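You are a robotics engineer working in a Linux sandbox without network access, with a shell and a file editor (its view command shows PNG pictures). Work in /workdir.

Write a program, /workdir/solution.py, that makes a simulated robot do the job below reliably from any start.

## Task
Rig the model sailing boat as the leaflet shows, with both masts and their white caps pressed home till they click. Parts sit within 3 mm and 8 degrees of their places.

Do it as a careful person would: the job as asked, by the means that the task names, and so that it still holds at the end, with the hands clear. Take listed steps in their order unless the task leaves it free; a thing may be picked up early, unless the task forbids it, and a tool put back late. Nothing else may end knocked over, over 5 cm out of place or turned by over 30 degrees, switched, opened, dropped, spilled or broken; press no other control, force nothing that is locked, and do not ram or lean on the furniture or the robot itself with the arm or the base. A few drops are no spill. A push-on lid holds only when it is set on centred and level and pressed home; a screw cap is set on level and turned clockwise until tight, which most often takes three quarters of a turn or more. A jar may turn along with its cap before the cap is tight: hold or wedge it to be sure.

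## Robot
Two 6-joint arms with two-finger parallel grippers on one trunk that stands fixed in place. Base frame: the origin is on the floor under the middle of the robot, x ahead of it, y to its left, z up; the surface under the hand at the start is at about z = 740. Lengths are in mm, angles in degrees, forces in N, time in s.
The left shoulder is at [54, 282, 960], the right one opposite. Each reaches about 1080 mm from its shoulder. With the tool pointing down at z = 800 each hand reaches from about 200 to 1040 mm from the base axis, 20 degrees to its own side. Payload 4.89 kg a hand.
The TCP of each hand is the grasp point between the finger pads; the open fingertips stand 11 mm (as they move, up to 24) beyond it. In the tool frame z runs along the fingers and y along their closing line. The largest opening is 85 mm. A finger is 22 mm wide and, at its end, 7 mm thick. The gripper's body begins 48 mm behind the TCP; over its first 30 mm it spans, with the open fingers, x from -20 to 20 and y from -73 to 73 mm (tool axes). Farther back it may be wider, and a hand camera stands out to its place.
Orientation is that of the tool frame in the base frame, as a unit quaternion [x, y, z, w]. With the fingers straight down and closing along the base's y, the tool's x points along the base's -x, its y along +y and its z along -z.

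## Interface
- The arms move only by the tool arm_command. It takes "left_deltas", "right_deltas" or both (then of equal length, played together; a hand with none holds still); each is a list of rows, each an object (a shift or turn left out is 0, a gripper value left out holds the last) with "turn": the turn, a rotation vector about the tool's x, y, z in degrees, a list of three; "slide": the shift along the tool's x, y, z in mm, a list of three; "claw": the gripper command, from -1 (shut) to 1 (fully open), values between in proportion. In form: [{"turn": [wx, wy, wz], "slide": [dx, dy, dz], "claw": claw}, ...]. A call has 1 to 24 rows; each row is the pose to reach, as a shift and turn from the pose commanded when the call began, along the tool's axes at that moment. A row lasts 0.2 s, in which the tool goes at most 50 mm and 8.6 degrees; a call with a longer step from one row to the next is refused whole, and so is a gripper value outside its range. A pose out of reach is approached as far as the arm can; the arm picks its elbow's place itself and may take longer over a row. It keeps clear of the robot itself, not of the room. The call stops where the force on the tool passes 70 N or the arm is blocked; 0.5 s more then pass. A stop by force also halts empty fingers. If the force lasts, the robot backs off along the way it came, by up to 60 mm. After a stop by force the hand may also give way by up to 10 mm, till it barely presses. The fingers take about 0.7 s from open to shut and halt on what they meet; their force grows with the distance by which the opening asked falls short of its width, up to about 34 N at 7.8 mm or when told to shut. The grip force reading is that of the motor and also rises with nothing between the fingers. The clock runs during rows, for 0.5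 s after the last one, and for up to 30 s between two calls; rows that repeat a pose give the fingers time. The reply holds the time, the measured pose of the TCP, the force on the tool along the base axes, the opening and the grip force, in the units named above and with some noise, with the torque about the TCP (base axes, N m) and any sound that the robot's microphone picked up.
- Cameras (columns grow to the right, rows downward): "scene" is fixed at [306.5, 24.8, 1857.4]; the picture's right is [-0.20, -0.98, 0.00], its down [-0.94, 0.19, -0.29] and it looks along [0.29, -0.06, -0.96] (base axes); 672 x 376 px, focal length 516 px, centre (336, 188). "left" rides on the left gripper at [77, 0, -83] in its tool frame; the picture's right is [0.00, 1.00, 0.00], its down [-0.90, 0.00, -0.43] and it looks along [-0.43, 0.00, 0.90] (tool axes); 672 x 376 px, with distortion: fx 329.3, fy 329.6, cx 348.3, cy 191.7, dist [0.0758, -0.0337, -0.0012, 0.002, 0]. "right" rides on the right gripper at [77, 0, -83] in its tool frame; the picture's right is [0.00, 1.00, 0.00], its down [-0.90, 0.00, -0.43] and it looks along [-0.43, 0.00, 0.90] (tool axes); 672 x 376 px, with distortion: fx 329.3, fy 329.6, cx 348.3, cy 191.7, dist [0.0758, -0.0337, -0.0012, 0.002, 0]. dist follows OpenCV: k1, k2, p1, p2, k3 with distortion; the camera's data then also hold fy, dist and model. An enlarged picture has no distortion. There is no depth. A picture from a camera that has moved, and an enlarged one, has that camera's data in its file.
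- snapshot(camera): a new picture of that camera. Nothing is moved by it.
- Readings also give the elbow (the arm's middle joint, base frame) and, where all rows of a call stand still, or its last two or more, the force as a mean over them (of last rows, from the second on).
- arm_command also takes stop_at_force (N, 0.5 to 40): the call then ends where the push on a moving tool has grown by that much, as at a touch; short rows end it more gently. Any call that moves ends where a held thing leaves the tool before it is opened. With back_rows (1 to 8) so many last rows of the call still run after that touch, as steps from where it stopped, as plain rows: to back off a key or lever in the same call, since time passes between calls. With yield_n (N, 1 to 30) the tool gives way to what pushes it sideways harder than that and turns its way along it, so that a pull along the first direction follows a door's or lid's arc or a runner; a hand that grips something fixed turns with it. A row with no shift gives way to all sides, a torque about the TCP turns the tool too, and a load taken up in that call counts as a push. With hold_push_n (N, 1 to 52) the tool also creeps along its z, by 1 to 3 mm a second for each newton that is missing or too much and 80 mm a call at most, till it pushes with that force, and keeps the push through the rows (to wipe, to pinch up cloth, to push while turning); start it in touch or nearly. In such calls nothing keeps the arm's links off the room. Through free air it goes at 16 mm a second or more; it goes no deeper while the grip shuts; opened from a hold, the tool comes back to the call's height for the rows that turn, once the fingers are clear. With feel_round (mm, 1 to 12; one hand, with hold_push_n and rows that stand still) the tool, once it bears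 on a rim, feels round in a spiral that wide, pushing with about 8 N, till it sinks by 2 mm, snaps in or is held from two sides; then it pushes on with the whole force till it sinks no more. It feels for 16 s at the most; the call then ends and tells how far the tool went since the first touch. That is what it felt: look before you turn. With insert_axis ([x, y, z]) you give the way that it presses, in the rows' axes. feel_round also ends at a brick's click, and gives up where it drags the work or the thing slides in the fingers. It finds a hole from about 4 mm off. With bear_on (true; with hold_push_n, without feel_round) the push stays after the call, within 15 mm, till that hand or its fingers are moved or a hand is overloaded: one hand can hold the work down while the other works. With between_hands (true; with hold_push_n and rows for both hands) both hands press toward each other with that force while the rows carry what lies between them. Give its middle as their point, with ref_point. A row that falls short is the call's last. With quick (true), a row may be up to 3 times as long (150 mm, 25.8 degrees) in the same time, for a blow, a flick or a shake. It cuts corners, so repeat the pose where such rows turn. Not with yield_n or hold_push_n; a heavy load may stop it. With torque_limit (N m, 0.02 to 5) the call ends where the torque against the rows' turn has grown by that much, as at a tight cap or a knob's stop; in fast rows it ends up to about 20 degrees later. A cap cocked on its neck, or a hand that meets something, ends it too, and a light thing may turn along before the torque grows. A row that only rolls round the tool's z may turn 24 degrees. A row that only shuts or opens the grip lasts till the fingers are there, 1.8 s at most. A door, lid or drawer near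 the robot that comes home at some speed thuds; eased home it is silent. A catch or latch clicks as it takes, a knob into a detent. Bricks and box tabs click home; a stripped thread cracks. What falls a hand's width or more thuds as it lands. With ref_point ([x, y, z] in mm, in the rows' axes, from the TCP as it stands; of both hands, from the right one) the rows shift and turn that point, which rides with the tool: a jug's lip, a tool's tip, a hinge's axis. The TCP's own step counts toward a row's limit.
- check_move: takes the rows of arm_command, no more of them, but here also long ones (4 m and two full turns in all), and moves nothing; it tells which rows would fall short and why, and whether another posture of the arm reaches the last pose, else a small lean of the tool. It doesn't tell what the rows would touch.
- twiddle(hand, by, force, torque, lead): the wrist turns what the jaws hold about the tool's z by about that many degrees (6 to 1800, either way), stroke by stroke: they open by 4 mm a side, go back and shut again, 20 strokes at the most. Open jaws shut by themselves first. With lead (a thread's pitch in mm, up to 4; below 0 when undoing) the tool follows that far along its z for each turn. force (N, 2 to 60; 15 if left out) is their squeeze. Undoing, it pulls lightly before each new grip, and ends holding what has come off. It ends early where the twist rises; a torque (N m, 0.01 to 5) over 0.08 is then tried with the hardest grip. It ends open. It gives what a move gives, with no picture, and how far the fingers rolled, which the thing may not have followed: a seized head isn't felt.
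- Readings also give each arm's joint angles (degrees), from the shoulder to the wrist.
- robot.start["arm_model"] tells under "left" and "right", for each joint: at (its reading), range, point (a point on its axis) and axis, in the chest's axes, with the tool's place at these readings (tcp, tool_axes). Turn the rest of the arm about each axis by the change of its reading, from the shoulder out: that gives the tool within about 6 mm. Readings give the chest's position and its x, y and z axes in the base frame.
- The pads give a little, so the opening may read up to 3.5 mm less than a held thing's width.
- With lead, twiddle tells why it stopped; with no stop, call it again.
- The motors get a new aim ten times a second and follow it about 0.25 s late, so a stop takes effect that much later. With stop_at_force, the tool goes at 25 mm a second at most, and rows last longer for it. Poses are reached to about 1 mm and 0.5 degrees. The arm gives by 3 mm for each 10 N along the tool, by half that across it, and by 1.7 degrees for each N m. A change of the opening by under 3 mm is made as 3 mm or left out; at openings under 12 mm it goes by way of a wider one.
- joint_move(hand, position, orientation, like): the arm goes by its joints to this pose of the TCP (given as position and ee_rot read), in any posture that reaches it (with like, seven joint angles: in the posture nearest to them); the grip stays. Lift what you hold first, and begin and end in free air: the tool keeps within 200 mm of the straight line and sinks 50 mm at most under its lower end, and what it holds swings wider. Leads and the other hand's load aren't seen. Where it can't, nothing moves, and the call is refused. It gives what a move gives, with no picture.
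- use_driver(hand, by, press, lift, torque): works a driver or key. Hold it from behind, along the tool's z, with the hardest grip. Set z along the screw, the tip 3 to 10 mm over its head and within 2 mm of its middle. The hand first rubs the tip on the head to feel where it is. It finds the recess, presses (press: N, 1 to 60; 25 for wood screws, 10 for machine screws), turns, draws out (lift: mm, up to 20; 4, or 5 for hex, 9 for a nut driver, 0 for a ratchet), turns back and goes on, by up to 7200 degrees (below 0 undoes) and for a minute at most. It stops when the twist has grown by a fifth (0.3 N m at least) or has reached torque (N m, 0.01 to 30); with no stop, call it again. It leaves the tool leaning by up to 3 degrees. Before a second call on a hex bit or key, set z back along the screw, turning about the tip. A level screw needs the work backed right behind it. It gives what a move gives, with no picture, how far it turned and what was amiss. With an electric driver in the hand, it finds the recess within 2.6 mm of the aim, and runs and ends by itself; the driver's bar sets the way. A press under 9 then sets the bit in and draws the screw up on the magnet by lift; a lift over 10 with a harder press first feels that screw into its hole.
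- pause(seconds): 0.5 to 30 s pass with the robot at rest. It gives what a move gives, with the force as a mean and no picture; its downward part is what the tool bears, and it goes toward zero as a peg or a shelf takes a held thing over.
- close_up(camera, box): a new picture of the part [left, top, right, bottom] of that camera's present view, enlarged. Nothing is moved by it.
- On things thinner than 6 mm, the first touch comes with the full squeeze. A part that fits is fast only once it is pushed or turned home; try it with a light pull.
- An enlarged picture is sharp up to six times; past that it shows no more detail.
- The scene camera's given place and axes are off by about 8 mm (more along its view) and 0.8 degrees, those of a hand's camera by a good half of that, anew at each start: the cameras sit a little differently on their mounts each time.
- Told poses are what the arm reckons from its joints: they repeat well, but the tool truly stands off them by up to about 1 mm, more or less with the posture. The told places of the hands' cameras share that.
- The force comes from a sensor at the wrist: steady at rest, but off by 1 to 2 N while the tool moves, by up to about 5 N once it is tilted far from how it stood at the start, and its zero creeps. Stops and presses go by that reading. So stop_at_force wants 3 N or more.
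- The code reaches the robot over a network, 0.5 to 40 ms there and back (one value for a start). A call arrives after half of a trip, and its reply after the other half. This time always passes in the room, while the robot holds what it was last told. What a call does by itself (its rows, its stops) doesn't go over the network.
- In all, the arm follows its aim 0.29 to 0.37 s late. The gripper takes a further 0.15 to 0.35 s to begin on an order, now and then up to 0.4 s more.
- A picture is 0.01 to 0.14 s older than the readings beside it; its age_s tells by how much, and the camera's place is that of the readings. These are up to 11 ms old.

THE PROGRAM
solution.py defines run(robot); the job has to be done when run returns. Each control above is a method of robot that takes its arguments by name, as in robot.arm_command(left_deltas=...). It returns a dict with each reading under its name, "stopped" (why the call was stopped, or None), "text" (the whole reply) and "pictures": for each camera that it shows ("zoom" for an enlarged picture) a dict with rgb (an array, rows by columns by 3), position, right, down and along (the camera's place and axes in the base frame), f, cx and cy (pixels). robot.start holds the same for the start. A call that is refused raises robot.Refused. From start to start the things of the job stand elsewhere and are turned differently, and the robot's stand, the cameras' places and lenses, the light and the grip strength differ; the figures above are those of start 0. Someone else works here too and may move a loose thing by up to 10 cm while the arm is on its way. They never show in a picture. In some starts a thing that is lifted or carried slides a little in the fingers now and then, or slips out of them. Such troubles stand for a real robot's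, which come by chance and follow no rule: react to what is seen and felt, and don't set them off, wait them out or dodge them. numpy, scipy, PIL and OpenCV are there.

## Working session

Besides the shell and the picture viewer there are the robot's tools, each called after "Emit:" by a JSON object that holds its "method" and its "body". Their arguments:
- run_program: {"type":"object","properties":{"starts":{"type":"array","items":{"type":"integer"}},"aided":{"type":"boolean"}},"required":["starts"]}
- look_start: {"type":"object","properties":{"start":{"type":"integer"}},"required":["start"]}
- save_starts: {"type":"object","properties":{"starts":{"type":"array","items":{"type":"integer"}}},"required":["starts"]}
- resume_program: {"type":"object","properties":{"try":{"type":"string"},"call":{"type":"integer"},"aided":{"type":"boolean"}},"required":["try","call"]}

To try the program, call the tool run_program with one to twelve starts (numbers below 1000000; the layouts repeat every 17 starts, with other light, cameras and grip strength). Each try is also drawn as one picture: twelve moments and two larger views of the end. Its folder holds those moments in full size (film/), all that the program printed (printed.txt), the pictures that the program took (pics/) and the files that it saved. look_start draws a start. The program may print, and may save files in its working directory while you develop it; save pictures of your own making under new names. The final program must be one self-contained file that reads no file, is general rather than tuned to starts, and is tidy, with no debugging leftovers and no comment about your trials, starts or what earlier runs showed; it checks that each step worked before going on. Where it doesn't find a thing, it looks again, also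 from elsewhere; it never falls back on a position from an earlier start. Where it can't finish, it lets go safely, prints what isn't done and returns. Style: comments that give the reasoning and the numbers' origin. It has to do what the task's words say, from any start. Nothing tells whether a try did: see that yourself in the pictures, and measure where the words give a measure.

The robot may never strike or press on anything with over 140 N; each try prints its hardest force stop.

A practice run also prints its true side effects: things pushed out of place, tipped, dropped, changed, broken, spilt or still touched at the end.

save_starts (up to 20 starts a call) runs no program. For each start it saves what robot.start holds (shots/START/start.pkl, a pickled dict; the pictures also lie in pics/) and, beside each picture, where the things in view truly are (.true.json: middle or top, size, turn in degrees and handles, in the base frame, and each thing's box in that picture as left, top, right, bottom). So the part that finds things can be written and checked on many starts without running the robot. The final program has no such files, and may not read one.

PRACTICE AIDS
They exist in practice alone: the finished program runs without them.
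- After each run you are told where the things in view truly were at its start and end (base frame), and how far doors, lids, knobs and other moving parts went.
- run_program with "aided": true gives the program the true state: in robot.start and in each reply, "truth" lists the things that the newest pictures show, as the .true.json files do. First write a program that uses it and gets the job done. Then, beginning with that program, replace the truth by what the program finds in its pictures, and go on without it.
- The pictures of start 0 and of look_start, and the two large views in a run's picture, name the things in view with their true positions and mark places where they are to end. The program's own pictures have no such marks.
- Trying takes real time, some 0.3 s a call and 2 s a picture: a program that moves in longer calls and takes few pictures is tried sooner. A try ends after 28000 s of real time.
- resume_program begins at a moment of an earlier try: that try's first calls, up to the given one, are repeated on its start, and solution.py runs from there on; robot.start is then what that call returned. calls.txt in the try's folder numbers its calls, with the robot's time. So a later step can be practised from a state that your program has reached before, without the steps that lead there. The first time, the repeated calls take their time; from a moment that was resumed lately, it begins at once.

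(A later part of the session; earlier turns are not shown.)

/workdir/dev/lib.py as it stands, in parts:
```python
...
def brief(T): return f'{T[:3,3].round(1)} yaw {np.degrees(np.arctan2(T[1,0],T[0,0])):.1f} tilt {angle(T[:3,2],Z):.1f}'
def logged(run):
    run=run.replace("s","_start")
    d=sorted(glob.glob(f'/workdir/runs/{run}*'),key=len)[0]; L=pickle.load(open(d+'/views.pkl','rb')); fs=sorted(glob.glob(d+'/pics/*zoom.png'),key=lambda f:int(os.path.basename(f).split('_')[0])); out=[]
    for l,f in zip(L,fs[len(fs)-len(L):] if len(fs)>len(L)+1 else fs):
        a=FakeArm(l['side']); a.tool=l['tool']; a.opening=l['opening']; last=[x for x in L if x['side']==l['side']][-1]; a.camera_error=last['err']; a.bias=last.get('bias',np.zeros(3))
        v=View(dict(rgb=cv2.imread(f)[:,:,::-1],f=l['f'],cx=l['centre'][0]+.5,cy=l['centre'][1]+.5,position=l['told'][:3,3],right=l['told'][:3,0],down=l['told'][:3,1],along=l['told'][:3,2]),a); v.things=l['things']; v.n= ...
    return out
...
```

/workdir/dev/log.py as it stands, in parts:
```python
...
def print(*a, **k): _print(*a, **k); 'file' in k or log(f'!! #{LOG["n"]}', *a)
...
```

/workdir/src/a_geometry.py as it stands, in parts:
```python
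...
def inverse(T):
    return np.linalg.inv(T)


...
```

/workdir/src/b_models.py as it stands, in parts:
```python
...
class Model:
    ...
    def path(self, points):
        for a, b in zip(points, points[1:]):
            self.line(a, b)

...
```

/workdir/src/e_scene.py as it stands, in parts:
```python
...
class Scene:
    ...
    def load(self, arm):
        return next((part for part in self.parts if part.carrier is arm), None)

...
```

View /workdir/runs/030_start51/film.png

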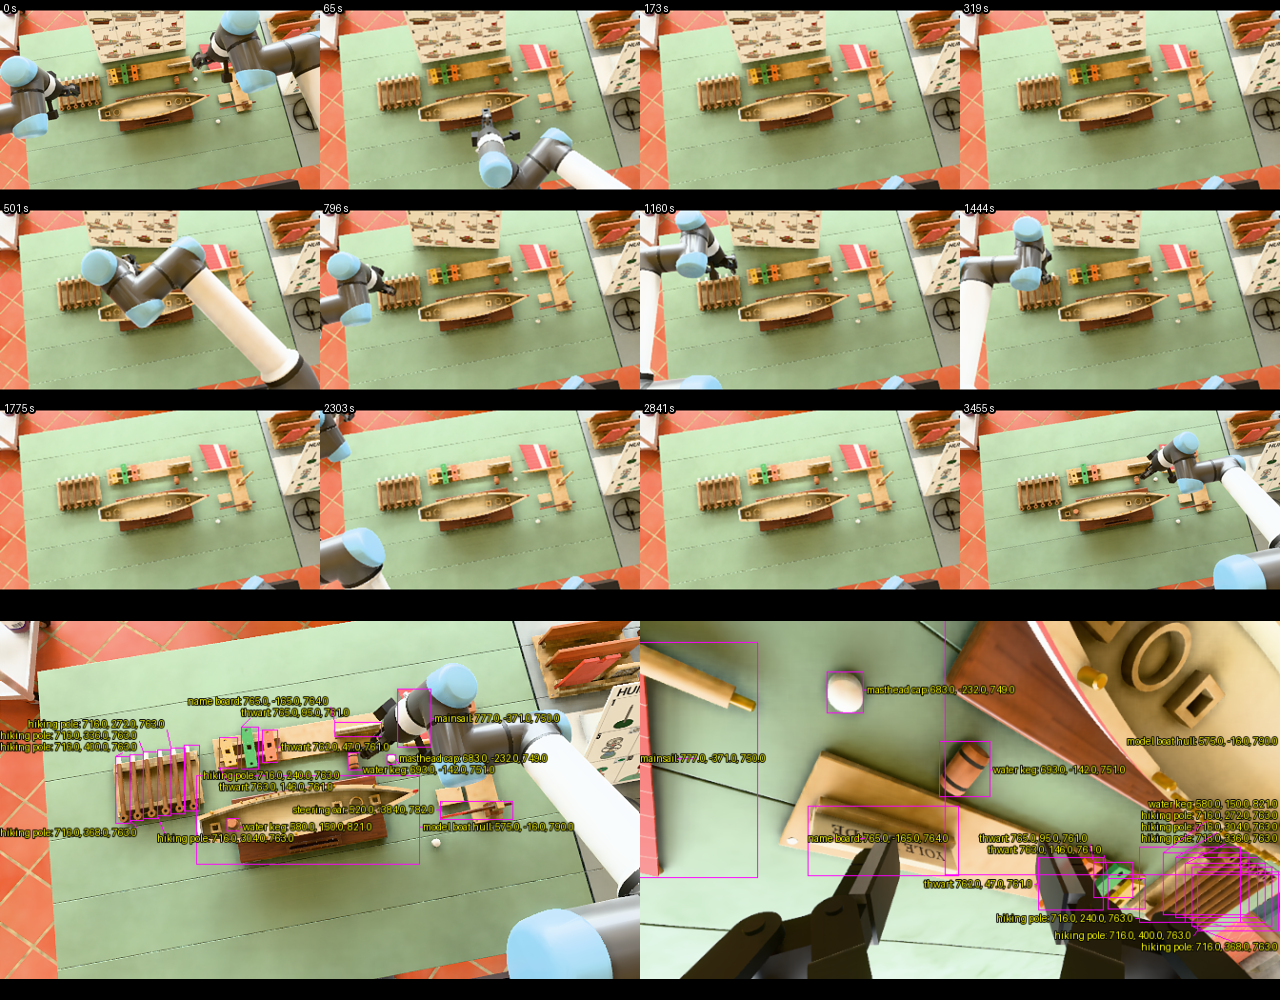

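```bash
cd /workdir/dev; cat > q.py <<'E'
from lib import *
V=logged('030s51')
for k,T in V[40].things.items(): print(k, brief(T))
E
python3 q.py; sed -n 1,130p ../src/e_scene.py; grep -n "def fixtures_model" -A48 ../src/b_models.py
```

```text
hull [579.  -15.8 740.6] yaw -89.9 tilt 0.1
fixtures [799.7 -23.2 739.8] yaw 165.2 tilt 0.1
easel [791.4 -54.7 739.8] yaw 165.2 tilt 0.1
next table [799.7 -23.2 739.8] yaw 165.2 tilt 0.1
name board [1186.8   56.6  763.7] yaw -121.8 tilt 52.0
aft keg [ 724.7 -214.2  766.1] yaw 178.9 tilt 180.0
orange thwart [762.2  47.1 756.6] yaw 89.7 tilt 174.5
green thwart [763.7  94.4 761.4] yaw 90.2 tilt 0.0
pole 1 [705.6 365.  750.3] yaw 175.2 tilt 96.8
pole 2 [645.2 335.2 765. ] yaw -89.4 tilt 6.4
pole 3 [691.  398.1 746.3] yaw 176.9 tilt 93.1
pole 4 [661.1 241.8 783.7] yaw 24.4 tilt 96.7
pole 5 [737.1 304.1 749. ] yaw -2.5 tilt 91.8
pole 6 [659.4 273.  796.3] yaw 8.9 tilt 93.0
mainsail's cap [ 681.3 -232.8  740. ] yaw 26.0 tilt 0.0
foresail's cap [ 465.9 -293.5  740.1] yaw 157.2 tilt 0.0


# ---------------------------------------------------------------------------- the things on the table

class Thing:
    """A model and its pose, which is kept relative to whatever carries it."""

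    def __init__(self, name, model):
        self.name, self.model = name, model
        self.offset = self.carrier = None
        self.doubtful = True            # it has to be looked for before it is touched

    @property
    def pose(self):
        return self.offset if self.carrier is None else self.carrier.pose @ self.offset

    @property
    def middle(self):
        return apply(self.pose, self.model.middle[None])[0]

    def put(self, T, carrier=None):
        self.carrier, self.offset = carrier, T if carrier is None else inverse(carrier.pose) @ T


Grip = collections.namedtuple("Grip", "tool point width cost")


def grips_at(points, closings, width, bites, cost=0.0, asides=(0,)):
    """Every way, 15 degrees apart, to pinch at the points.

    bite is how far the fingertips go past the point, aside how far it lies off the pads' middle line.
    """
    for point, closing, bite, aside, around in itertools.product(points, closings, bites, asides, range(0, 360, 15)):
        z = turn(around * closing) @ axes_along(closing)[:, 0]
        R = np.column_stack([np.cross(closing, z), closing, z])
        yield Grip(pose(point + R @ (aside, 0, bite - fingertip(width)), R), np.array(point, float), width,
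                   cost + 0.3 * (max(bites) - bite))


class Part(Thing):
    """A part of the kit.

    It belongs at goal in the frame of its base and is let go at one of its landings from there.  It first meets
    its seat entry above that, at its points mating.  twins are its symmetries and rests its places
    in the fixtures.  A part with a crown can be pushed home by that point; one that clicks has to be.
    """

    def __init__(self, name, model, base, goal, entry, mating, grips, twins=(np.eye(3),), rests=(),
                 landings=(np.eye(4),), crown=None, clicks=False, lies_flat=False):
        super().__init__(name, model)
        self.base, self.goal, self.entry, self.mating = base, goal, entry, np.array(mating, float)
        self.grips, self.twins, self.rests = list(grips), pose(R=twins), rests
        self.floors = {0, PLATE_TOP} | {round(apply(rest, model.skin)[:, 2].min()) for rest in rests}
        self.landings = np.vstack([landing @ (self.twins if len(twins) <= 4 else self.twins[::5]) for landing in landings])
        self.crown, self.clicks, self.lies_flat = crown, clicks, lies_flat
        self.grip = self.gripped = None         # the grip it is held by, and its pose in the hand just after
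        self.setbacks = 0                       # troubles since it was gripped
        self.misses = 0                         # attempts in a row to grip it
        self.moves = 0                          # how often it was put down on the table
        self.clicked = self.done = False
        self.tries = 0
        self.failures = collections.Counter()   # by the point gripped

    @property
    def held(self):
        return isinstance(self.carrier, Arm)

    @property
    def ready(self):
        """Is all in place that is to carry it?"""
        return all(base.done for base in self.bases()[1:])

    def seat(self):
        return self.base.pose @ self.goal

    def bases(self):
        """What the part is to rest on, from the hull up."""
        return (self.base.bases() if isinstance(self.base, Part) else []) + [self.base]

    def near_seat(self, T):
        return self.ready and norm(T[:3, 3] - self.seat()[:3, 3]) < 9

    def twin(self, T):
        """Of the poses in which it would look as it does at T, the one that is turned least from its own."""
        poses = T @ self.twins
        return poses[turned(poses, self.pose).argmin()]

    def nearest_seat(self):
        return self.twin(self.seat())

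    def note(self, T):
        """Take it to be at T; if that is its seat, it rides there, in the one of its symmetries that the goal names."""
        self.put(T)
        self.doubtful = False
        if self.ready and self.sits():
            off = twist_of(inverse(self.seat()) @ T @ inverse(self.nearest_seat()) @ self.seat())
            self.put(self.seat() @ nudge(off * ((1, 1, 0, 0, 0, 1) if self.lies_flat else 1)), self.base)

    def sits(self, lenience=1):
        """Is it in its place?  The task allows 3 mm and 8 degrees; the rest is left for errors of measuring."""
        seat = self.nearest_seat()
        return (not self.held and norm(self.pose[:3, 3] - seat[:3, 3]) < 2.4 * lenience
                and norm(apply(self.pose, self.mating) - apply(seat, self.mating)).max() < 3.5 * lenience
                and turned(seat, self.pose) < 6.5 * lenience)

    def started(self):
        """Is it far enough into its seat to be pushed home?"""
        seat = self.nearest_seat()
        off = (apply(self.pose, self.mating) - apply(seat, self.mating)).mean(0)
        return self.crown is not None and norm(off[:2]) < 4.5 and off[2] < 9.5 and angle(self.pose[:3, 2], Z) < 15


def kit_for(hull):
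    """The parts in the leaflet's order."""
    half_turns, spins = turn([0 * Z, 180 * Z]), round_about(Z, 6)
    radial, corners = round_about(Z, 15)[:, :, 0], (-7, 7)

    # The slot is so close under the hull's side that the hand must lean outward by 6 degrees and hold
    # the board by its end, where the finger passes between two pins.  The board drops the last 2 mm.
    # Leaning by 10 it goes in less deep, but the hand may then slant toward the bow, which adds reach.
    grips = [*grips_at(patch((-49, 49), [0], [14]), (Y, -Y), 6, (2.5,)),
             *grips_at(patch((0, -42, 42), [0], [0]), (Z, -Z), 32, (2,), 3)]
    landings = [pose((0, 0.4, drop - 16), turn(lean * X)) @ pose(16 * Z) for lean, drop in ((6, 2), (10, 4.5))]
    parts = [Part("name board", board_model(), hull, spot(0, SLOT_Y, SLOT_FLOOR + 16), 7, patch((-55, 55), [0], [-16]), grips,
                  half_turns, [spot(*BOARD_REST, PLATE_TOP + 16, -90)], landings, 16 * Z)]

    # What is round and lies on its side is stood up by a slanting hand, with the pads' corners.
    # If it has rolled against something, it is first fetched out by its ends.
    keg = keg_model()
    grips = [*grips_at([7 * Z, -7 * Z], radial, 22, (4, 8)), *grips_at([0 * Z], radial, 22, (5,), 4, corners + (0,)),
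264:def fixtures_model():
265-    m = Model(6)
266-    for x, y, length, width in ((0, 0, 80, 410), (-45, 345, 130, 200), (-123, -400, 294, 70), (-194, -325, 40, 60)):
267-        m.box((x, y, 3.8), (length, width, 7.6), edges="upper")
268-        m.paint("wood", patch(x + steps(-0.4 * length, 0.4 * length, 45), y + steps(-0.4 * width, 0.4 * width, 45), [8]))
269-    m.spacing = 3
270-    for x, y, length, width in ((17, 120, 8, 150), (-17, 120, 8, 150), (-95, 345, 8, 192), (0, 345, 8, 192),
271-                                (7, -140, 6.4, 108), (-7, -140, 6.4, 108)):
272-        m.box((x, y, 13), (length, width, 10), edges="upper")
273-    for x, y in MAST_SOCKETS + (OAR_SOCKET,):
274-        m.socket((x, y, SOCKET_TOP), 32, (30, 30), (11, 11))
275-    m.paint("table", np.vstack([patch([-62], steps(-190, 200, 40), [0]), patch((-135, 45), steps(260, 440, 45), [0]),
276-                                patch(steps(-100, 20, 40), (225, 470), [0]), patch(steps(-250, 0, 50), [-465], [0]),
277-                                patch(steps(-140, 20, 40), (-335, -240), [0])]))
278-    return m
279-
280-
281-def easel_model():
282-    """The leaflet, an A3 sheet, leans back on a foot plate about opposite the tray; the fixtures' axes."""
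283-    m = Model(8)
284-    sheet = pose((SHEET_X, 0, 4), turn(-60 * Y))
285-    m.path(apply(sheet, [(300, -210, 0), (0, -210, 0), (0, 210, 0), (300, 210, 0)]))
286-    m.box(apply(sheet, [(156, 0, -5)])[0], (312, 424, 10), sheet[:3, :3], None)
287-    m.box((175, 0, 3), (190, 420, 6), edges=None)
288-    m.paint("table", patch(steps(90, 210, 30), (-222, 222), [0]))
289-    return m
290-
291-
292-def neighbour_model():
293-    """The next table adjoins the mast holder's end, with its own easel and toy; it is left alone."""
294-    m = Model(14)
295-    m.box((-130, -654, 140), (860, 100, 280), edges=None)
296-    return m
297-
298-
299-def keg_model():
300-    m = Model(2, (Z, X))
301-    m.rod(-13 * Z, 13 * Z, 11)
302-    m.rod(-18 * Z, 18 * Z, 9.5, outline=False)
303-    for side in (Z, -Z):
304-        m.circle(18 * side, 9.5)
305-        m.circle(8.7 * side, 11.1)      # the black hoops
306-        m.circle(12.2 * side, 11.1)
307-    m.paint("brown", np.vstack([patch((-6, 0, 6), (-6, 0, 6), (-16, 0, 16))]))
308-    return m
309-
310-
311-def cap_model():
312-    """Origin in the middle of the open underside; the top is a blunt cone."""
```

```bash
cd /workdir; cat src/c_vision.py
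```

```text
# ---------------------------------------------------------------------------- vision

# Hue, saturation and brightness (against the table's) of each material, from shade to glare.
COLOURS = {
    "table": ((55, 170), (0.08, 0.90), (0.3, 3.0)),
    "wood": ((34, 46), (0.25, 1.00), (0.45, 3.0)),
    "pale": ((30, 52), (0.20, 0.55), (1.15, 4.0)),
    "dark": ((8, 30), (0.45, 1.00), (0.1, 0.9)),
    "brown": ((21, 32), (0.55, 1.00), (0.45, 1.4)),
    "white": ((-90, 62), (0.00, 0.35), (1.0, 4.0)),
    "red": ((-15, 14), (0.35, 1.00), (0.7, 4.0)),
    "yellow": ((39, 52), (0.75, 1.00), (1.0, 4.0)),
    "green": ((84, 125), (0.70, 1.00), (0.3, 2.0)),
    "teal": ((132, 165), (0.55, 1.00), (0.4, 3.0)),
    "orange": ((22, 31), (0.88, 1.00), (0.8, 3.0)),
}
NOWHERE = np.zeros((0, 3))


def within(values, limits, soft):
    """1 between the limits, falling to 0 at the given distance outside them."""
    return np.clip(np.minimum(values - limits[0], limits[1] - values) / soft + 1, 0, 1)


def sample(image, uv):
    """Bilinear samples at pixel places (a x b x 2); zero outside the picture."""
    return cv2.remap(image, uv.astype(np.float32), None, cv2.INTER_LINEAR)


class View:
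    """An enlarged (so undistorted) picture of a hand camera."""

    def __init__(self, picture, arm, other_arm=Solids()):
        self.arm, self.told, self.tool = arm, told_camera(picture), arm.tool
        self.rgb, self.f = np.asarray(picture["rgb"], np.uint8), picture["f"]
        self.centre = np.array([picture["cx"], picture["cy"]]) - 0.5    # to whole pixels' middles
        self.size = np.array(self.rgb.shape[1::-1])
        own = gripper_model(round(arm.opening)).solids[:-2]             # all but the camera itself
        self.gripper = (own.at(arm.tool) + other_arm).grown(1.2)
        self.layers = {}

    @property
    def camera(self):
        return shifted(self.told @ self.arm.camera_error, self.arm.bias)

    @property
    def eye(self):
        return self.camera[:3, 3]

    def project(self, points):
        camera = self.camera
        q = (points - camera[:3, 3]) @ camera[:3, :3]
        depth = np.maximum(q[..., 2], 1.0)
        return q[..., :2] * (self.f / depth)[..., None] + self.centre, depth

    def rays(self, uv):
        return np.column_stack([(uv - self.centre) / self.f, np.ones(len(uv))]) @ self.camera[:3, :3].T

    def inside(self, uv, margin=4):
        return ((uv > margin) & (uv < self.size - margin)).all(-1)

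    def smooth(self):
        """The picture on a square-root scale, so that edges in the shade count like lit ones."""
        if "smooth" not in self.layers:
            self.layers["smooth"] = cv2.GaussianBlur(np.sqrt(self.rgb.astype(np.float32) + 8) * 20, (0, 0), 0.8)
        return self.layers["smooth"]

    def layer(self, name, level):
        """A colour's likeness, or the edges' directions, blurred and shrunk by 2 ** level (1 or more)."""
        if (name, level) not in self.layers:
            if level > 1:
                found = cv2.pyrDown(self.layer(name, level - 1)) * (1.6 if name == "edges" else 1)
            else:
                found = self.edge_field() if name == "edges" else self.likeness(name)
            self.layers[name, level] = found
        return self.layers[name, level]

    def likeness(self, colour):
        hue, saturation, value = cv2.split(cv2.cvtColor(cv2.pyrDown(self.rgb).astype(np.float32), cv2.COLOR_RGB2HSV))
        hue[hue > 270] -= 360
        hue[saturation < 0.09] = 40     # the hue of a grey is noise; the light is warm
        table = (hue > 62) & (hue < 170)
        value /= np.percentile(value[table], 70) if table.mean() > 0.05 else np.median(value) + 1
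        hues, saturations, values = COLOURS[colour]
        return (within(hue, hues, 5) * within(saturation, saturations, 0.15) * within(value, values, 0.3)).astype(np.float32)

    def edge_field(self):
        """Thin edges as vectors at twice their normal's angle, so that dark-light and light-dark agree."""
        gx, gy = (cv2.Sobel(self.smooth(), -1, *d, scale=1 / 8) for d in ((1, 0), (0, 1)))
        field = np.dstack([(gx * gx - gy * gy).sum(2), 2 * (gx * gy).sum(2)])
        power = norm(field) + 1e-6
        normal = np.arctan2(field[..., 1], field[..., 0]) / 2
        step = np.dstack([np.cos(normal), np.sin(normal)])
        grid = np.indices(self.size, np.float32).T
        crest = (power >= sample(power, grid + step)) & (power > sample(power, grid - step))
        return cv2.GaussianBlur(cv2.pyrDown(field * (4 * crest / (power + 40))[..., None]).astype(np.float32), (0, 0), 0.6)

    def look_up(self, name, uv, blur):
        level = int(np.clip(round(np.log2(blur)), 1, 4))
        return sample(self.layer(name, level), uv / 2 ** level)

    def snap(self, uv, normals, reach):
        """The edge nearest to each pixel place along its normal: offset (px) and a weight of 0 to 1."""
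        s = np.arange(-int(2 * reach) - 3, int(2 * reach) + 4)
        line, aside = uv[:, None] + s[:, None] * normals[:, None], normals[:, None, ::-1] * (1, -1)
        left, middle, right = (sample(self.smooth(), line + k * aside) for k in (-1.2, 0, 1.2))
        profile = (left + middle + right) / 3
        slope, skew = norm(profile[:, 2:] - profile[:, :-2]) / 2, norm(right - left)[:, 2:-2] / 2.4
        before, at, after, s = slope[:, :-2], slope[:, 1:-1], slope[:, 2:], s[2:-2]
        # A crest counts if it is stronger than the grain and runs within 35 degrees of the model's edge.
        weight = ((at >= before) & (at > after) & (at > 2.5) & (skew < 0.7 * at)) * at / (at + 8)
        best = np.arange(len(uv)), np.argmax(weight * np.exp(-0.5 * (s / reach) ** 2), 1)
        bend = np.minimum(before[best] - 2 * at[best] + after[best], -1e-6)
        return s[best[1]] + np.clip((before[best] - after[best]) / (2 * bend), -0.5, 0.5), weight[best]


def outline(edges, T, eye):
    """Edge samples in the base frame with their tangents, as seen from the eye; T may be a stack."""
    points, tangents = apply(T, edges[:, :3]), edges[:, 3:6] @ np.swapaxes(T[..., :3, :3], -1, -2)
    return points + edges[:, 6:7] * unit(np.cross(tangents, points - eye)), tangents


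def showing(edges, eye):
    """All sharp edges, and the soft ones of which just one face looks at the eye (given in the model's axes)."""
    return np.sum(edges[:, 7:].reshape(-1, 2, 3) * (eye - edges[:, None, :3]), -1).prod(1) <= 0


def in_sight(model, T, view, others):
    points, tangents = outline(model.edges, T, view.eye)
    seen = (view.inside(view.project(points)[0]) & (angle(tangents, points - view.eye) % 160 > 20)
            & showing(model.edges, apply(inverse(T), [view.eye])))
    for solids in (view.gripper, model.solids.at(T), others):
        seen[seen] = ~solids.hide(points[seen], view.eye)
    return seen


Fit = collections.namedtuple("Fit", "pose support seen weight")


def refine(model, T, views, others=Solids(), trust=(6, 6, 6, 10, 10, 10), about=None, expected=None,
           reach=(2.5, 1.5, 1, 0.6, 0.4)):
    """Pull a model's edges onto the pictures' edges by robust least squares.

    trust is how far the expected pose (or T) may be off (mm, degrees) along and round the axes of the
    frame about.  The Fit gives the share of the edges in sight that were met, how many samples were in
    sight, and the inverse covariance of the pose's shift and turn in that frame.
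    """
    about = pose(apply(T, model.middle[None])[0]) if about is None else about
    moved = np.zeros(6) if expected is None else twist_of(inverse(about) @ T @ inverse(expected) @ about)
    prior, sight = np.diag(1 / np.square(np.array(trust, float))), {}
    for stage, span in enumerate(reach):
        weight, pull, met, count = prior.copy(), -prior @ moved, 0.0, 0
        for view in views:
            if stage in (0, 2):
                sight[view] = model.edges[in_sight(model, T, view, others)]
            if len(sight[view]) < 4:
                continue
            points, tangents = outline(sight[view], T, view.eye)
            uv, depth = view.project(points)
            normals = unit(view.project(points + 0.1 * tangents)[0] - uv)[:, ::-1] * (-1, 1)
            pixel = depth.mean() / view.f
            offset, strength = view.snap(uv, normals, max(1.2, span / pixel))
            error = offset * depth / view.f
            # How the edge moves along its normal for each millimetre that the point moves.
            slope = np.column_stack([normals, -np.sum(normals * (uv - view.centre), 1) / view.f])
            slope = slope @ view.camera[:3, :3].T @ about[:3, :3]
            J = np.hstack([slope, np.radians(np.cross(apply(inverse(about), points), slope))])
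            w = strength / (1 + (error / max(0.6 * span, pixel)) ** 2) ** 2 / (0.1 + pixel ** 2)
            weight += J.T @ (J * w[:, None])
            pull += J.T @ (w * error)
            met += np.sum((strength > 0) * np.exp(-0.5 * (error / (0.25 + 0.7 * pixel)) ** 2))
            count += len(error)
        step = np.linalg.solve(weight, pull)
        moved += step
        T = about @ nudge(step) @ inverse(about) @ T
    return Fit(T, met / (count + 8), count, weight)


def polish(model, T, views, others, trust, about=None, expected=None, tries=10):
    """The best refinement from several starts: shading lines leave false fits a millimetre from the true one."""
    about = pose(apply(T, model.middle[None])[0]) if about is None else about
    expected = T if expected is None else expected
    fits = [refine(model, T, views, others, trust, about, expected)]
    for twist in RANDOM.normal(size=(tries, 6)) * trust * np.linspace(0, 0.8, tries)[:, None]:
        start = about @ nudge(twist) @ inverse(about) @ (expected if len(fits) % 2 else fits[0].pose)
        fits.append(refine(model, start, views, others, trust, about, expected, (1.2, 0.8, 0.5, 0.4)))
    return max(fits, key=lambda fit: fit.support + 0.01 * (fit is fits[0]))


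def tint(model, T, views, others):
    """How well the model's colours show where they should; edges alone can be borrowed from other things."""
    found = []
    for view, (colour, probes) in itertools.product(views, model.probes.items()):
        points = apply(T, probes)
        uv = view.project(points)[0]
        seen = view.inside(uv) & ~(others + view.gripper).hide(points, view.eye)
        found += list(view.look_up(colour, uv[None], 2)[0, seen])
    return np.percentile(found, 75) if len(found) > 3 else 1.0


def legibility(model, T, views, others):
    """How plainly strokes show where the lettering should be, on whichever faces are in sight.

    Print gives 0.15 or more and a bare face 0.01 or less; what is out of sight is rated between the two.
    """
    strokes = []
    for view, face in itertools.product(views, T @ pose(R=turn([0 * Z, 180 * Z]))):
        points = apply(face, model.lettering.reshape(-1, 3))
        if angle(face[:3, 1], view.eye - face[:3, 3]) < 74:
            uv = view.project(points)[0].reshape(len(model.lettering), -1, 2)
            seen = view.inside(uv) & ~(others + view.gripper).hide(points, view.eye).reshape(uv.shape[:2])
            shades = np.log(sample(view.smooth(), uv).sum(-1) + 1)
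            strokes += list(abs(shades[:, 2:] - shades[:, :-2])[seen[:, 2:] & seen[:, :-2]])
    return np.mean(strokes) if len(strokes) > 100 else 0.04


def rate(model, poses, masks, blur):
    """How well each of many poses agrees with the masked views, blurred by so many millimetres."""
    sums, counts = np.zeros((2, len(poses))), np.zeros((2, len(poses)))
    middles = apply(poses, model.middle[None])[:, 0]
    edges, facing = model.sketch
    for view, mask in masks.items():
        uv, depth = view.project(middles)
        near = view.inside(uv, -0.7 * model.radius * view.f / depth[:, None]) & (depth > 30)
        if not near.any():
            continue
        T, pixels = poses[near], blur * view.f / np.median(depth[near])
        for colour, probes in model.probes.items():
            uv, depth = view.project(apply(T, probes))
            reach, worth = np.moveaxis(sample(mask, uv / 4), -1, 0)
            ok = reach > depth - 14
            sums[0, near] += (ok * worth * view.look_up(colour, uv, pixels)).sum(1)
            counts[0, near] += ok.sum(1)
        way = np.einsum("ni,nij->nj", view.eye - middles[near], T[:, :3, :3])
        points, tangents = outline(edges, T, view.eye)
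        uv, depth = view.project(points)
        dx, dy = np.moveaxis(unit(view.project(points + 0.5 * tangents)[0] - uv), -1, 0)
        ok = (sample(mask, uv / 4)[..., 0] > depth - 14) & facing[np.argmax(way @ COMPASS.T, 1)]
        field = view.look_up("edges", uv, pixels)
        sums[1, near] += (ok * np.clip(field[..., 0] * (dy * dy - dx * dx) - field[..., 1] * 2 * dx * dy, -0.2, 0.8)).sum(1)
        counts[1, near] += ok.sum(1)
    # A pose of which little is in sight earns little, and one that sinks into the table is marked down.
    means = sums / (counts + [[0.3 * sum(map(len, model.probes.values()))], [0.2 * len(edges)]])
    return means[0] + 2 * means[1] - 0.03 * np.maximum(TABLE - 15 * (len(masks) == 1) - 2 - apply(poses, model.marks)[..., 2].min(1), 0)


def clutter(view, points):
    """Quarter-size picture of how far off the given surface points, or the fingers, end the view."""
    reach = np.full(view.size[::-1] // 4 + 1, 5e3, np.float32)
    uv, depth = view.project(points)
    ok = view.inside(uv, 0)
    if ok.any():
        np.minimum.at(reach, tuple(np.round(uv[ok] / 4).astype(int).T[::-1]), depth[ok])
        gap = int(np.clip(2 * view.f / np.median(depth[ok]), 2, 16)) | 1
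        reach = cv2.morphologyEx(reach, cv2.MORPH_OPEN, np.ones((gap, gap), np.uint8))     # closes the gaps
    for corners in view.gripper[:12].corners():
        cv2.fillConvexPoly(reach, cv2.convexHull((view.project(corners)[0] / 4).astype(np.int32)), 0.0)
    return reach


def masks_for(views, fixed=NOWHERE, loose=NOWHERE):
    """For each view: how far it reaches, and what a colour counts for where a known thing explains it."""
    masks = {}
    for view in views:
        taken = clutter(view, loose)
        worth = np.where(cv2.erode(taken, np.ones((2, 2), np.uint8)) < 5e3, 0.4, 1).astype(np.float32)
        masks[view] = np.dstack([np.minimum(taken, clutter(view, fixed)), worth])
    return masks


def distinct(model, poses, scores, count, apart):
    """Indices of the best poses, leaving out those that put the model about where a better one does."""
    order, kept = np.argsort(-scores)[:3000], []
    marks = apply(poses[order], model.marks)
    while len(order) and len(kept) < count:
        kept.append(order[0])
        far = norm(marks - marks[0]).mean(1) > apart
        order, marks = order[far], marks[far]
    return kept


def search(model, seeds, masks, start=6.0, keep=40, free=(1, 1, 1, 1, 1, 1)):
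    """Improve rough poses by random trial at ever less blur; free scales the shifts and turns tried."""
    scores = np.concatenate([rate(model, part, masks, start) for part in np.array_split(seeds, len(seeds) // 2000 + 1)])
    poses = seeds[distinct(model, seeds, scores, keep, start)]
    for stage, blur in enumerate(np.geomspace(start, 1.2, 14)):
        twists = RANDOM.normal(size=(len(poses), 40, 6)) * RANDOM.random((len(poses), 40, 1)) * free * 1.3 * blur
        twists[..., 3:] *= np.degrees(1 / model.arms)
        twists[:, 0] = 0
        nudges = pose(twists[..., :3], turn(twists[..., 3:].reshape(-1, 3)).reshape(-1, 40, 3, 3))
        trials = poses[:, None] @ pose(model.middle) @ nudges @ pose(-model.middle)
        scores = rate(model, trials.reshape(-1, 4, 4), masks, blur).reshape(-1, 40)
        best = trials[np.arange(len(poses)), scores.argmax(1)]
        poses = best[distinct(model, best, scores.max(1), max(5, int(keep * 0.9 ** stage)), blur)]
    return poses


def guesses(model, masks, count, allowed):
    """Random poses, resting or leaning, that put the model's main colour on a pixel of that colour.

    allowed tells which places at table height are worth a look.
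    """
    colour, probes = next(iter(model.probes.items()))
    eyes, rays, weights = [], [], []
    for view, mask in masks.items():
        likeness = view.layer(colour, 2)
        rows, columns = np.nonzero(likeness > 0.3)
        rays.append(view.rays(4.0 * np.column_stack([columns, rows])))
        eyes.append(np.tile(view.eye, (len(rows), 1)))
        weights.append((likeness[rows, columns] * mask[rows, columns, 1]) ** 2 / view.f ** 2 * (view.eye[2] - TABLE) ** 2)
    eyes, rays, weights = np.vstack(eyes), np.vstack(rays), np.concatenate(weights)
    weights *= allowed(eyes + rays * ((TABLE + 5 - eyes[:, 2]) / np.minimum(rays[:, 2], -0.01))[:, None])
    if not weights.any():
        return np.zeros((0, 4, 4))
    chosen = RANDOM.choice(len(weights), count, p=weights / weights.sum())
    ups = RANDOM.choice(model.ups, count) * RANDOM.choice([1, 1, -1], (count, 1))
    ups += RANDOM.normal(size=(count, 3)) * RANDOM.choice([0.02, 0.4], (count, 1))
    R = turn(RANDOM.uniform(0, 360, (count, 1)) * Z) @ turn(swing(unit(ups), Z))
    probe = np.einsum("nij,nj->ni", R, RANDOM.choice(probes, count))
    # Most things lie on the table or on a plate; a dropped one may be up on the hull.
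    floor = TABLE + RANDOM.choice([0, 0, 0, 8, 18, 100], count) * RANDOM.uniform(0.4, 1, count)
    height = floor - (R[:, 2] @ model.marks.T).min(1) + probe[:, 2]
    along = (height - eyes[chosen, 2]) / rays[chosen, 2]
    return pose(eyes[chosen] + along[:, None] * rays[chosen] - probe, R)


def calibrate(arm, model, T, views):
    """Correct a hand camera's told place so that views from all round agree on a thing standing at T."""
    about = pose(apply(T, model.middle[None])[0])
    for reach in ((3, 2, 1, 0.6), (1, 0.6, 0.4)):
        fits = []
        for view in views:
            firsts = [T]
            if reach[0] > 1:        # the told place may be 15 mm off, more than edges can be paired across
                seeds = shifted(T, patch(*[steps(-15, 15, 2.5)] * 3))
                firsts = search(model, seeds, masks_for([view]), start=2.5, keep=12, free=(1, 1, 2, 0, 0, 1))
            fit = max((refine(model, first, [view], trust=(8, 8, 8, 1.5, 1.5, 1.5), about=about, reach=reach)
                       for first in firsts), key=lambda fit: fit.support)
            # The arm's own errors add some 0.4 mm and 0.08 degrees to each view.
            spread = inverse(fit.weight) + np.diag(np.repeat([0.4, 0.08], 3) ** 2)
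            if fit.support > 0.55:
                fits.append((view.camera, fit.pose, np.linalg.cholesky(inverse(spread)).T))
        if len(fits) < 3:
            raise Trouble(f"the {arm.side} camera could not be calibrated")

        def misfit(x):
            true = about @ nudge(x[6:]) @ inverse(about) @ T
            rows = [weight @ twist_of(inverse(about) @ camera @ nudge(x[:6]) @ inverse(camera) @ seen @ inverse(true) @ about)
                    for camera, seen, weight in fits]
            level = [(true[2, 3] - TABLE) / 1.0, true[0, 2] / 0.003, true[1, 2] / 0.003]
            return np.concatenate(rows + [level, twist_of(arm.camera_error @ nudge(x[:6])) / np.repeat([6, 0.6], 3)])

        x = least_squares(misfit, np.zeros(12), loss="soft_l1", f_scale=2).x
        arm.camera_error = arm.camera_error @ nudge(x[:6])
        T = about @ nudge(x[6:]) @ inverse(about) @ T
    return T
```

```bash
cd /workdir/dev; cat > q.py <<'E'
from lib import *
for d in sorted(glob.glob('/workdir/runs/0[23][078]_start*')):
    if not os.path.exists(d+'/views.pkl'): continue
    L=pickle.load(open(d+'/views.pkl','rb'))
    t=next((l['things'] for l in L if 'fixtures' in l['things']),None)
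    if t: print(os.path.basename(d)[4:], brief(t['fixtures'])[:-8], '|', brief(t['hull'])[:-8], '|', (inverse(t['fixtures'])@t['easel'])[1,3].round())
E
python3 q.py | tail -32; sed -n 130,275p ../src/e_scene.py
```

```text
start17 [765.8 -24.7 740.5] yaw -0.1  | [581.2 -13.4 740.6] yaw -90.1  | 21.0
start19 [814.8  74.7 740.6] yaw -0.0  | [632.2  67.5 740.4] yaw -88.4  | 0.0
start20 [634.6 -74.9 739.8] yaw 180.0  | [920.1 -89.8 740.3] yaw -79.5  | -15.0
start27 [485.8  75.1 740.7] yaw -179.9  | [670.7  65.8 740.3] yaw 90.1  | 41.0
start30 [815.5  23.5 740.1] yaw -0.1  | [608.6  42.3 740.5] yaw -90.5  | 21.0
start31 [764.9 -73.8 740.3] yaw 0.0  | [572.9 -88.6 740.5] yaw -88.6  | 33.0
start32 [763.2  25.1 740.2] yaw 0.1  | [534.3  73.3 740.5] yaw -88.7  | 80.0
start33 [814.8  25.8 740.8] yaw 0.1  | [613.1  28.4 740.5] yaw -90.1  | 21.0
start34 [764.1 -24.4 740.5] yaw 0.1  | [579.6 -14.3 740.5] yaw -90.0  | 15.0
start35 [685.8 -25.9 740.3] yaw 179.9  | [904.3 -18.1 740.8] yaw 93.6  | 41.0
start36 [813.   75.1 740.2] yaw 0.0  | [630.   68.4 740.8] yaw -88.5  | 9.0
start37 [635.7 -74.5 740. ] yaw -180.0  | [920.9 -89.  740.5] yaw -79.5  | -18.0
start38 [813.9  75.8 740.6] yaw 0.0  | [530.8 208.9 740.5] yaw -78.6  | 9.0
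start39 [814.   76.8 740.9] yaw 0.1  | [614.4  71.3 740.4] yaw -86.3  | 9.0
start40 [764.3 -26.  740.8] yaw 0.0  | [535.9  17.  740.4] yaw -90.4  | 9.0
start41 [866.4 -74.7 740.8] yaw -0.0  | [663.5 -69.7 740.6] yaw -93.2  | 9.0
start42 [766.4  75.1 740.4] yaw 0.0  | [581.7  84.6 740.5] yaw -90.0  | 18.0
start43 [814.9  24.7 741. ] yaw 0.0  | [589.   37.9 740.7] yaw -85.3  | 47.0
start44 [485.3  74.3 741. ] yaw 179.9  | [670.1  64.  740.3] yaw 89.8  | 41.0
start45 [634.8  25.2 741.1] yaw -180.0  | [851.  -25.1 741. ] yaw 90.9  | 15.0
start46 [864.8  24.2 740.9] yaw 0.0  | [667.3  24.  740.6] yaw -92.0  | 12.0
start47 [814.2  24.6 740.9] yaw 0.1  | [607.8  43.8 740.4] yaw -90.5  | 24.0
start48 [764.3 -76.5 740. ] yaw -0.0  | [571.9 -91.1 740.2] yaw -88.6  | 33.0
start49 [763.4  24.9 740.4] yaw 0.1  | [534.5  73.  740.4] yaw -88.7  | 80.0
start50 [815.2  24.5 740.3] yaw 0.0  | [613.9  27.4 740.7] yaw -90.3  | 18.0
start51 [799.7 -23.2 739.8] yaw 165.2  | [579.  -15.8 740.6] yaw -89.9  | 33.0
start52 [685.5 -26.4 740.4] yaw -180.0  | [904.3 -18.8 740.6] yaw 93.9  | 41.0
start53 [813.7  74.9 740. ] yaw 0.0  | [630.5  68.7 740.1] yaw -88.4  | 9.0
start54 [635.  -74.5 740.1] yaw 179.9  | [920.7 -89.4 741. ] yaw -79.3  | -18.0
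start55 [814.5  74.8 740.4] yaw 0.1  | [530.8 208.8 740.2] yaw -78.5  | 9.0
start56 [814.9  75.5 740.4] yaw 0.0  | [615.1  70.4 740.3] yaw -86.3  | 9.0
start57 [764.1 -24.  739.7] yaw 0.0  | [535.6  19.  740.2] yaw -90.4  | 9.0
    grips = [*grips_at([7 * Z, -7 * Z], radial, 22, (4, 8)), *grips_at([0 * Z], radial, 22, (5,), 4, corners + (0,)),
             *grips_at([0 * Z], (Z, -Z), 36, (0, 4), 8, corners + (0,))]
    for x, name in zip(RING_X, ("aft keg", "forward keg")):
        parts.append(Part(name, keg, hull, spot(x, 0, SOLE + 18), 71 - SOLE, [0 * Z], grips, np.vstack([spins, spins @ turn(180 * X)])))

    thwarts = {}
    for colour, rest in zip(STATION, (64, 120, 176)):
        spread = PIN_SPREAD[colour]
        grips = [grip for y in (0, 10, -10, 20, -20, 29, -29) for grip in grips_at([y * Y], (X, -X), 26, (2.5, 5), abs(y) / 8)]
        grips += grips_at([0 * Z], (Y, -Y), 2 * spread + 16, (2.5, 5), 3) if spread < 31 else []
        grips += grips_at([spread * Y, -spread * Y], (Z, -Z), 6.8, (6,), 8)
        thwarts[colour] = Part(colour + " thwart", thwart_model(colour), hull, spot(STATION[colour], 0, GUNWALE + 3.5), 12,
                               [spread * Y, -spread * Y], grips, np.vstack([half_turns, half_turns @ turn(180 * X)]),
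                               [spot(0, rest, RAIL_TOP + 3.4, -90)], lies_flat=True)
    parts += thwarts.values()

    pole = pole_model()
    grips = [grip for y in (25, 40, 55, 70, 110) for closing in round_about(Y, 15)[:, :, 0]
             for grip in grips_at([y * Y], [closing], 10.7, (4,), abs(y - 50) / 8 + 40 * abs(closing[0] * closing[2]))]
    grips += [*grips_at([0 * Z], radial, 18, (3,), 25), *grips_at([0 * Z], (Z, -Z), 11, (4,), 25)]
    for i, x in enumerate(POLE_X):
        parts.append(Part(f"pole {i + 1}", pole, hull, spot(x, -half_beam(x), GUNWALE + 5.5), 16, [0 * Y, 2 * half_beam(x) * Y],
                          grips, turn([0 * Y, 180 * Y]), [spot(-118, 265 + 32 * k, RAIL_TOP + 5.5, -90) for k in range(6)]))

    # The oar goes in upright; its blade's weight then tips it within the play of its peg.
    foot, sag = [-PEG * Z], pose(R=turn(-3 * Y))
    grips = [*grips_at([24 * Z], (Y, -Y), 15.7, (6, 10)), *grips_at([9 * Z], (Y, -Y), 15.7, (5,), 4),
             *grips_at([(-50, 0, 10.7)], round_about(turn(-13 * Y) @ X, 30) @ Y, 8, (3,), 12),
             *grips_at([-16 * Z], (X, -X), PEG_WIDTH, (3,), 8)]
    parts.append(Part("steering oar", oar_model(), thwarts["orange"], spot(0, 0, 3.5) @ sag, PEG, foot, grips,
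                      rests=[spot(*OAR_SOCKET, SOCKET_TOP, -90)], landings=[inverse(sag)]))

    # Only the masthead and the collar are free of the sail.
    masts = []
    for name, colour, thwart, socket in zip(("mainsail", "foresail"), MAST_TOP, ("green", "yellow"), MAST_SOCKETS):
        top = MAST_TOP[colour]
        grips = [*grips_at([(top - 13) * Z], radial, 12, (4, 10)), *grips_at([5.5 * Z], radial, 15, (4.5,)),
                 *grips_at([(top - 10) * Z], radial, 12, (3.3,), 30, corners), *grips_at([5.5 * Z], radial, 15, (4,), 30, corners)]
        masts.append(Part(name, mast_model(colour), thwarts[thwart], spot(0, 0, 3.5, SAIL_TURN), PEG, foot, grips,
                          rests=[spot(*socket, SOCKET_TOP, SAIL_TURN - 90) @ pose(R=turn(2 * Y))], crown=(top + 10) * Z, clicks=True))

    cap = cap_model()
    grips = [*grips_at([8 * Z], radial, 18, (3, 5.5)), *grips_at([8 * Z], radial, 18, (4.5,), 4, corners),
             *grips_at([9.2 * Z], (Z, -Z), 18.4, (0, 4), 8, corners + (0,))]
    return parts + masts + [Part(mast.name + "'s cap", cap, mast, spot(0, 0, top), 10, [0 * Z], grips, spins, crown=18.4 * Z, clicks=True)
                            for mast, top in zip(masts, MAST_TOP.values())]


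class Scene:
    """What is known of the table, and whether an arm can pass there."""

    def __init__(self, robot):
        self.robot = robot
        self.arms = [Arm(robot, "left"), Arm(robot, "right")]
        self.hull, self.fixtures = Thing("hull", hull_model()), Thing("fixtures", fixtures_model())
        self.easel, self.neighbour = Thing("easel", easel_model()), Thing("next table", neighbour_model())
        self.parts = kit_for(self.hull)

    def known(self, *but):
        things = [self.hull, self.fixtures, self.easel, self.neighbour] + self.parts
        return [thing for thing in things if thing.offset is not None and thing not in but]

    def solids(self, *but):
        return sum((thing.model.solids.at(thing.pose) for thing in self.known(*but)), Solids())

    def skin(self, *but):
        return np.vstack([NOWHERE] + [apply(thing.pose, thing.model.skin) for thing in self.known(*but)])

    def other(self, arm):
        return self.arms[1 - self.arms.index(arm)]

    def load(self, arm):
        return next((part for part in self.parts if part.carrier is arm), None)

    def on_table(self, points, margin=0.0):
        """Which points lie over the table, and not over the easel."""
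        low, high = np.transpose([TABLE_X, TABLE_Y])
        q, (x, y, _) = apply(inverse(self.fixtures.pose), points)[:, :2], apply(inverse(self.easel.pose), points).T
        return ((q > low + margin) & (q < high - margin)).all(1) & ((x < SHEET_X + 5) | (abs(y) > 212))

    def obstacles(self, arm, *but):
        """Surface points of all that an arm must not touch, the other arm too."""
        other = self.other(arm)
        return np.vstack([self.skin(self.load(arm), *but), other.skin(other.tool, other.opening)])

    def clearance(self, arm, tools, opening, points, load=None, enough=-1e3):
        """Least gap from the arm, and from a held part, to the table and the points; 30 at the most."""
        solids = gripper_model(round(opening)).solids + (load.model.solids.at(load.offset) if load else Solids())
        corners = solids.corners().reshape(-1, 3)
        low, high, least = corners.min(0) - 30, corners.max(0) + 30, 30.0
        sparse = points[points[:, 2] > TABLE + 30][::7]
        for tool, joints in zip(tools, arm.posture(tools)[2]):
            q = (points - tool[:3, 3]) @ tool[:3, :3]
            q = q[((q > low) & (q < high)).all(1)]
            least = min(least, apply(tool, corners)[:, 2].min() - TABLE, solids.gap(q, 30), joints[:, 2].min() - LINK - TABLE)
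            for a, b in itertools.pairwise(joints):
                along = np.clip((sparse - a) @ (b - a) / np.sum((b - a) ** 2), 0, 1)
                least = min(least, norm(sparse - a - along[:, None] * (b - a)).min(initial=1e3) - LINK)
            if least < enough:
                break
        return least

    def route(self, arm, start, goal, opening):
        """Corners of a clear way to the goal: straight, else over the top, else round by the side."""
        load, points = self.load(arm), self.obstacles(arm)
        margin = min(22, self.clearance(arm, np.array([start, goal]), opening, points, load) - 1.5)
        margin = max(margin, -2) if load else margin        # a load that is hooked under something must not be dragged
        spare = min(REACH - arm.posture(start)[0], 0) - 6

        def corner(T, height, inward):
            by = inward * unit((arm.base - T[:3, 3]) * (1, 1, 0))
            return shifted(T, by + max(0, height - T[2, 3]) * Z)

        def routes():
            yield [goal]
            for rise, inward in sorted(itertools.product(range(0, 330, 45), (0, 70, 150)), key=sum):
                height = min(start[2, 3], goal[2, 3]) + rise
                yield [corner(start, height, inward), corner(goal, height, inward), goal]
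            for _ in range(150):
                a, b = (shifted(T, RANDOM.uniform((-120, -120, 0), (120, 120, 200))) for T in (start, goal))
                between = pose(RANDOM.uniform((400, -350, 950), (800, 350, 1200)), arm.between(a, b, 1e3, 40)[0, :3, :3])
                yield [a, between, b, goal] if RANDOM.random() < 0.5 else [a, b, goal]

        for corners in routes():
            tools = np.vstack([arm.between(a, b, 18) for a, b in itertools.pairwise([start] + corners)])
            if arm.reaches(tools, spare).all() and self.clearance(arm, tools, opening, points, load, margin) >= margin:
                return corners
        if start is arm.home or goal is arm.home:
            raise Blocked(f"no clear way for the {arm.side} arm")
        return self.route(arm, start, arm.home, opening) + self.route(arm, arm.home, goal, opening)

    def travel(self, arm, goal, opening=None):
        """Move through free air, setting the fingers on the way unless they hold something."""
        loaded = self.load(arm) is not None
        corners = self.route(arm, arm.tool, goal, arm.opening if opening is None else max(opening, arm.opening))
        arm.move(*corners, step=30 if loaded else 45, opening=None if loaded else opening)

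    def give_way(self, to):
        """Park the other arm; if this one bars its way, this one is parked first."""
        arm = self.other(to)
        if norm(arm.tool[:3, 3] - arm.home[:3, 3]) > 20 and not self.load(arm):
            try:
                self.travel(arm, arm.home)
            except Blocked:
                self.travel(to, to.home)
                self.travel(arm, arm.home)
```

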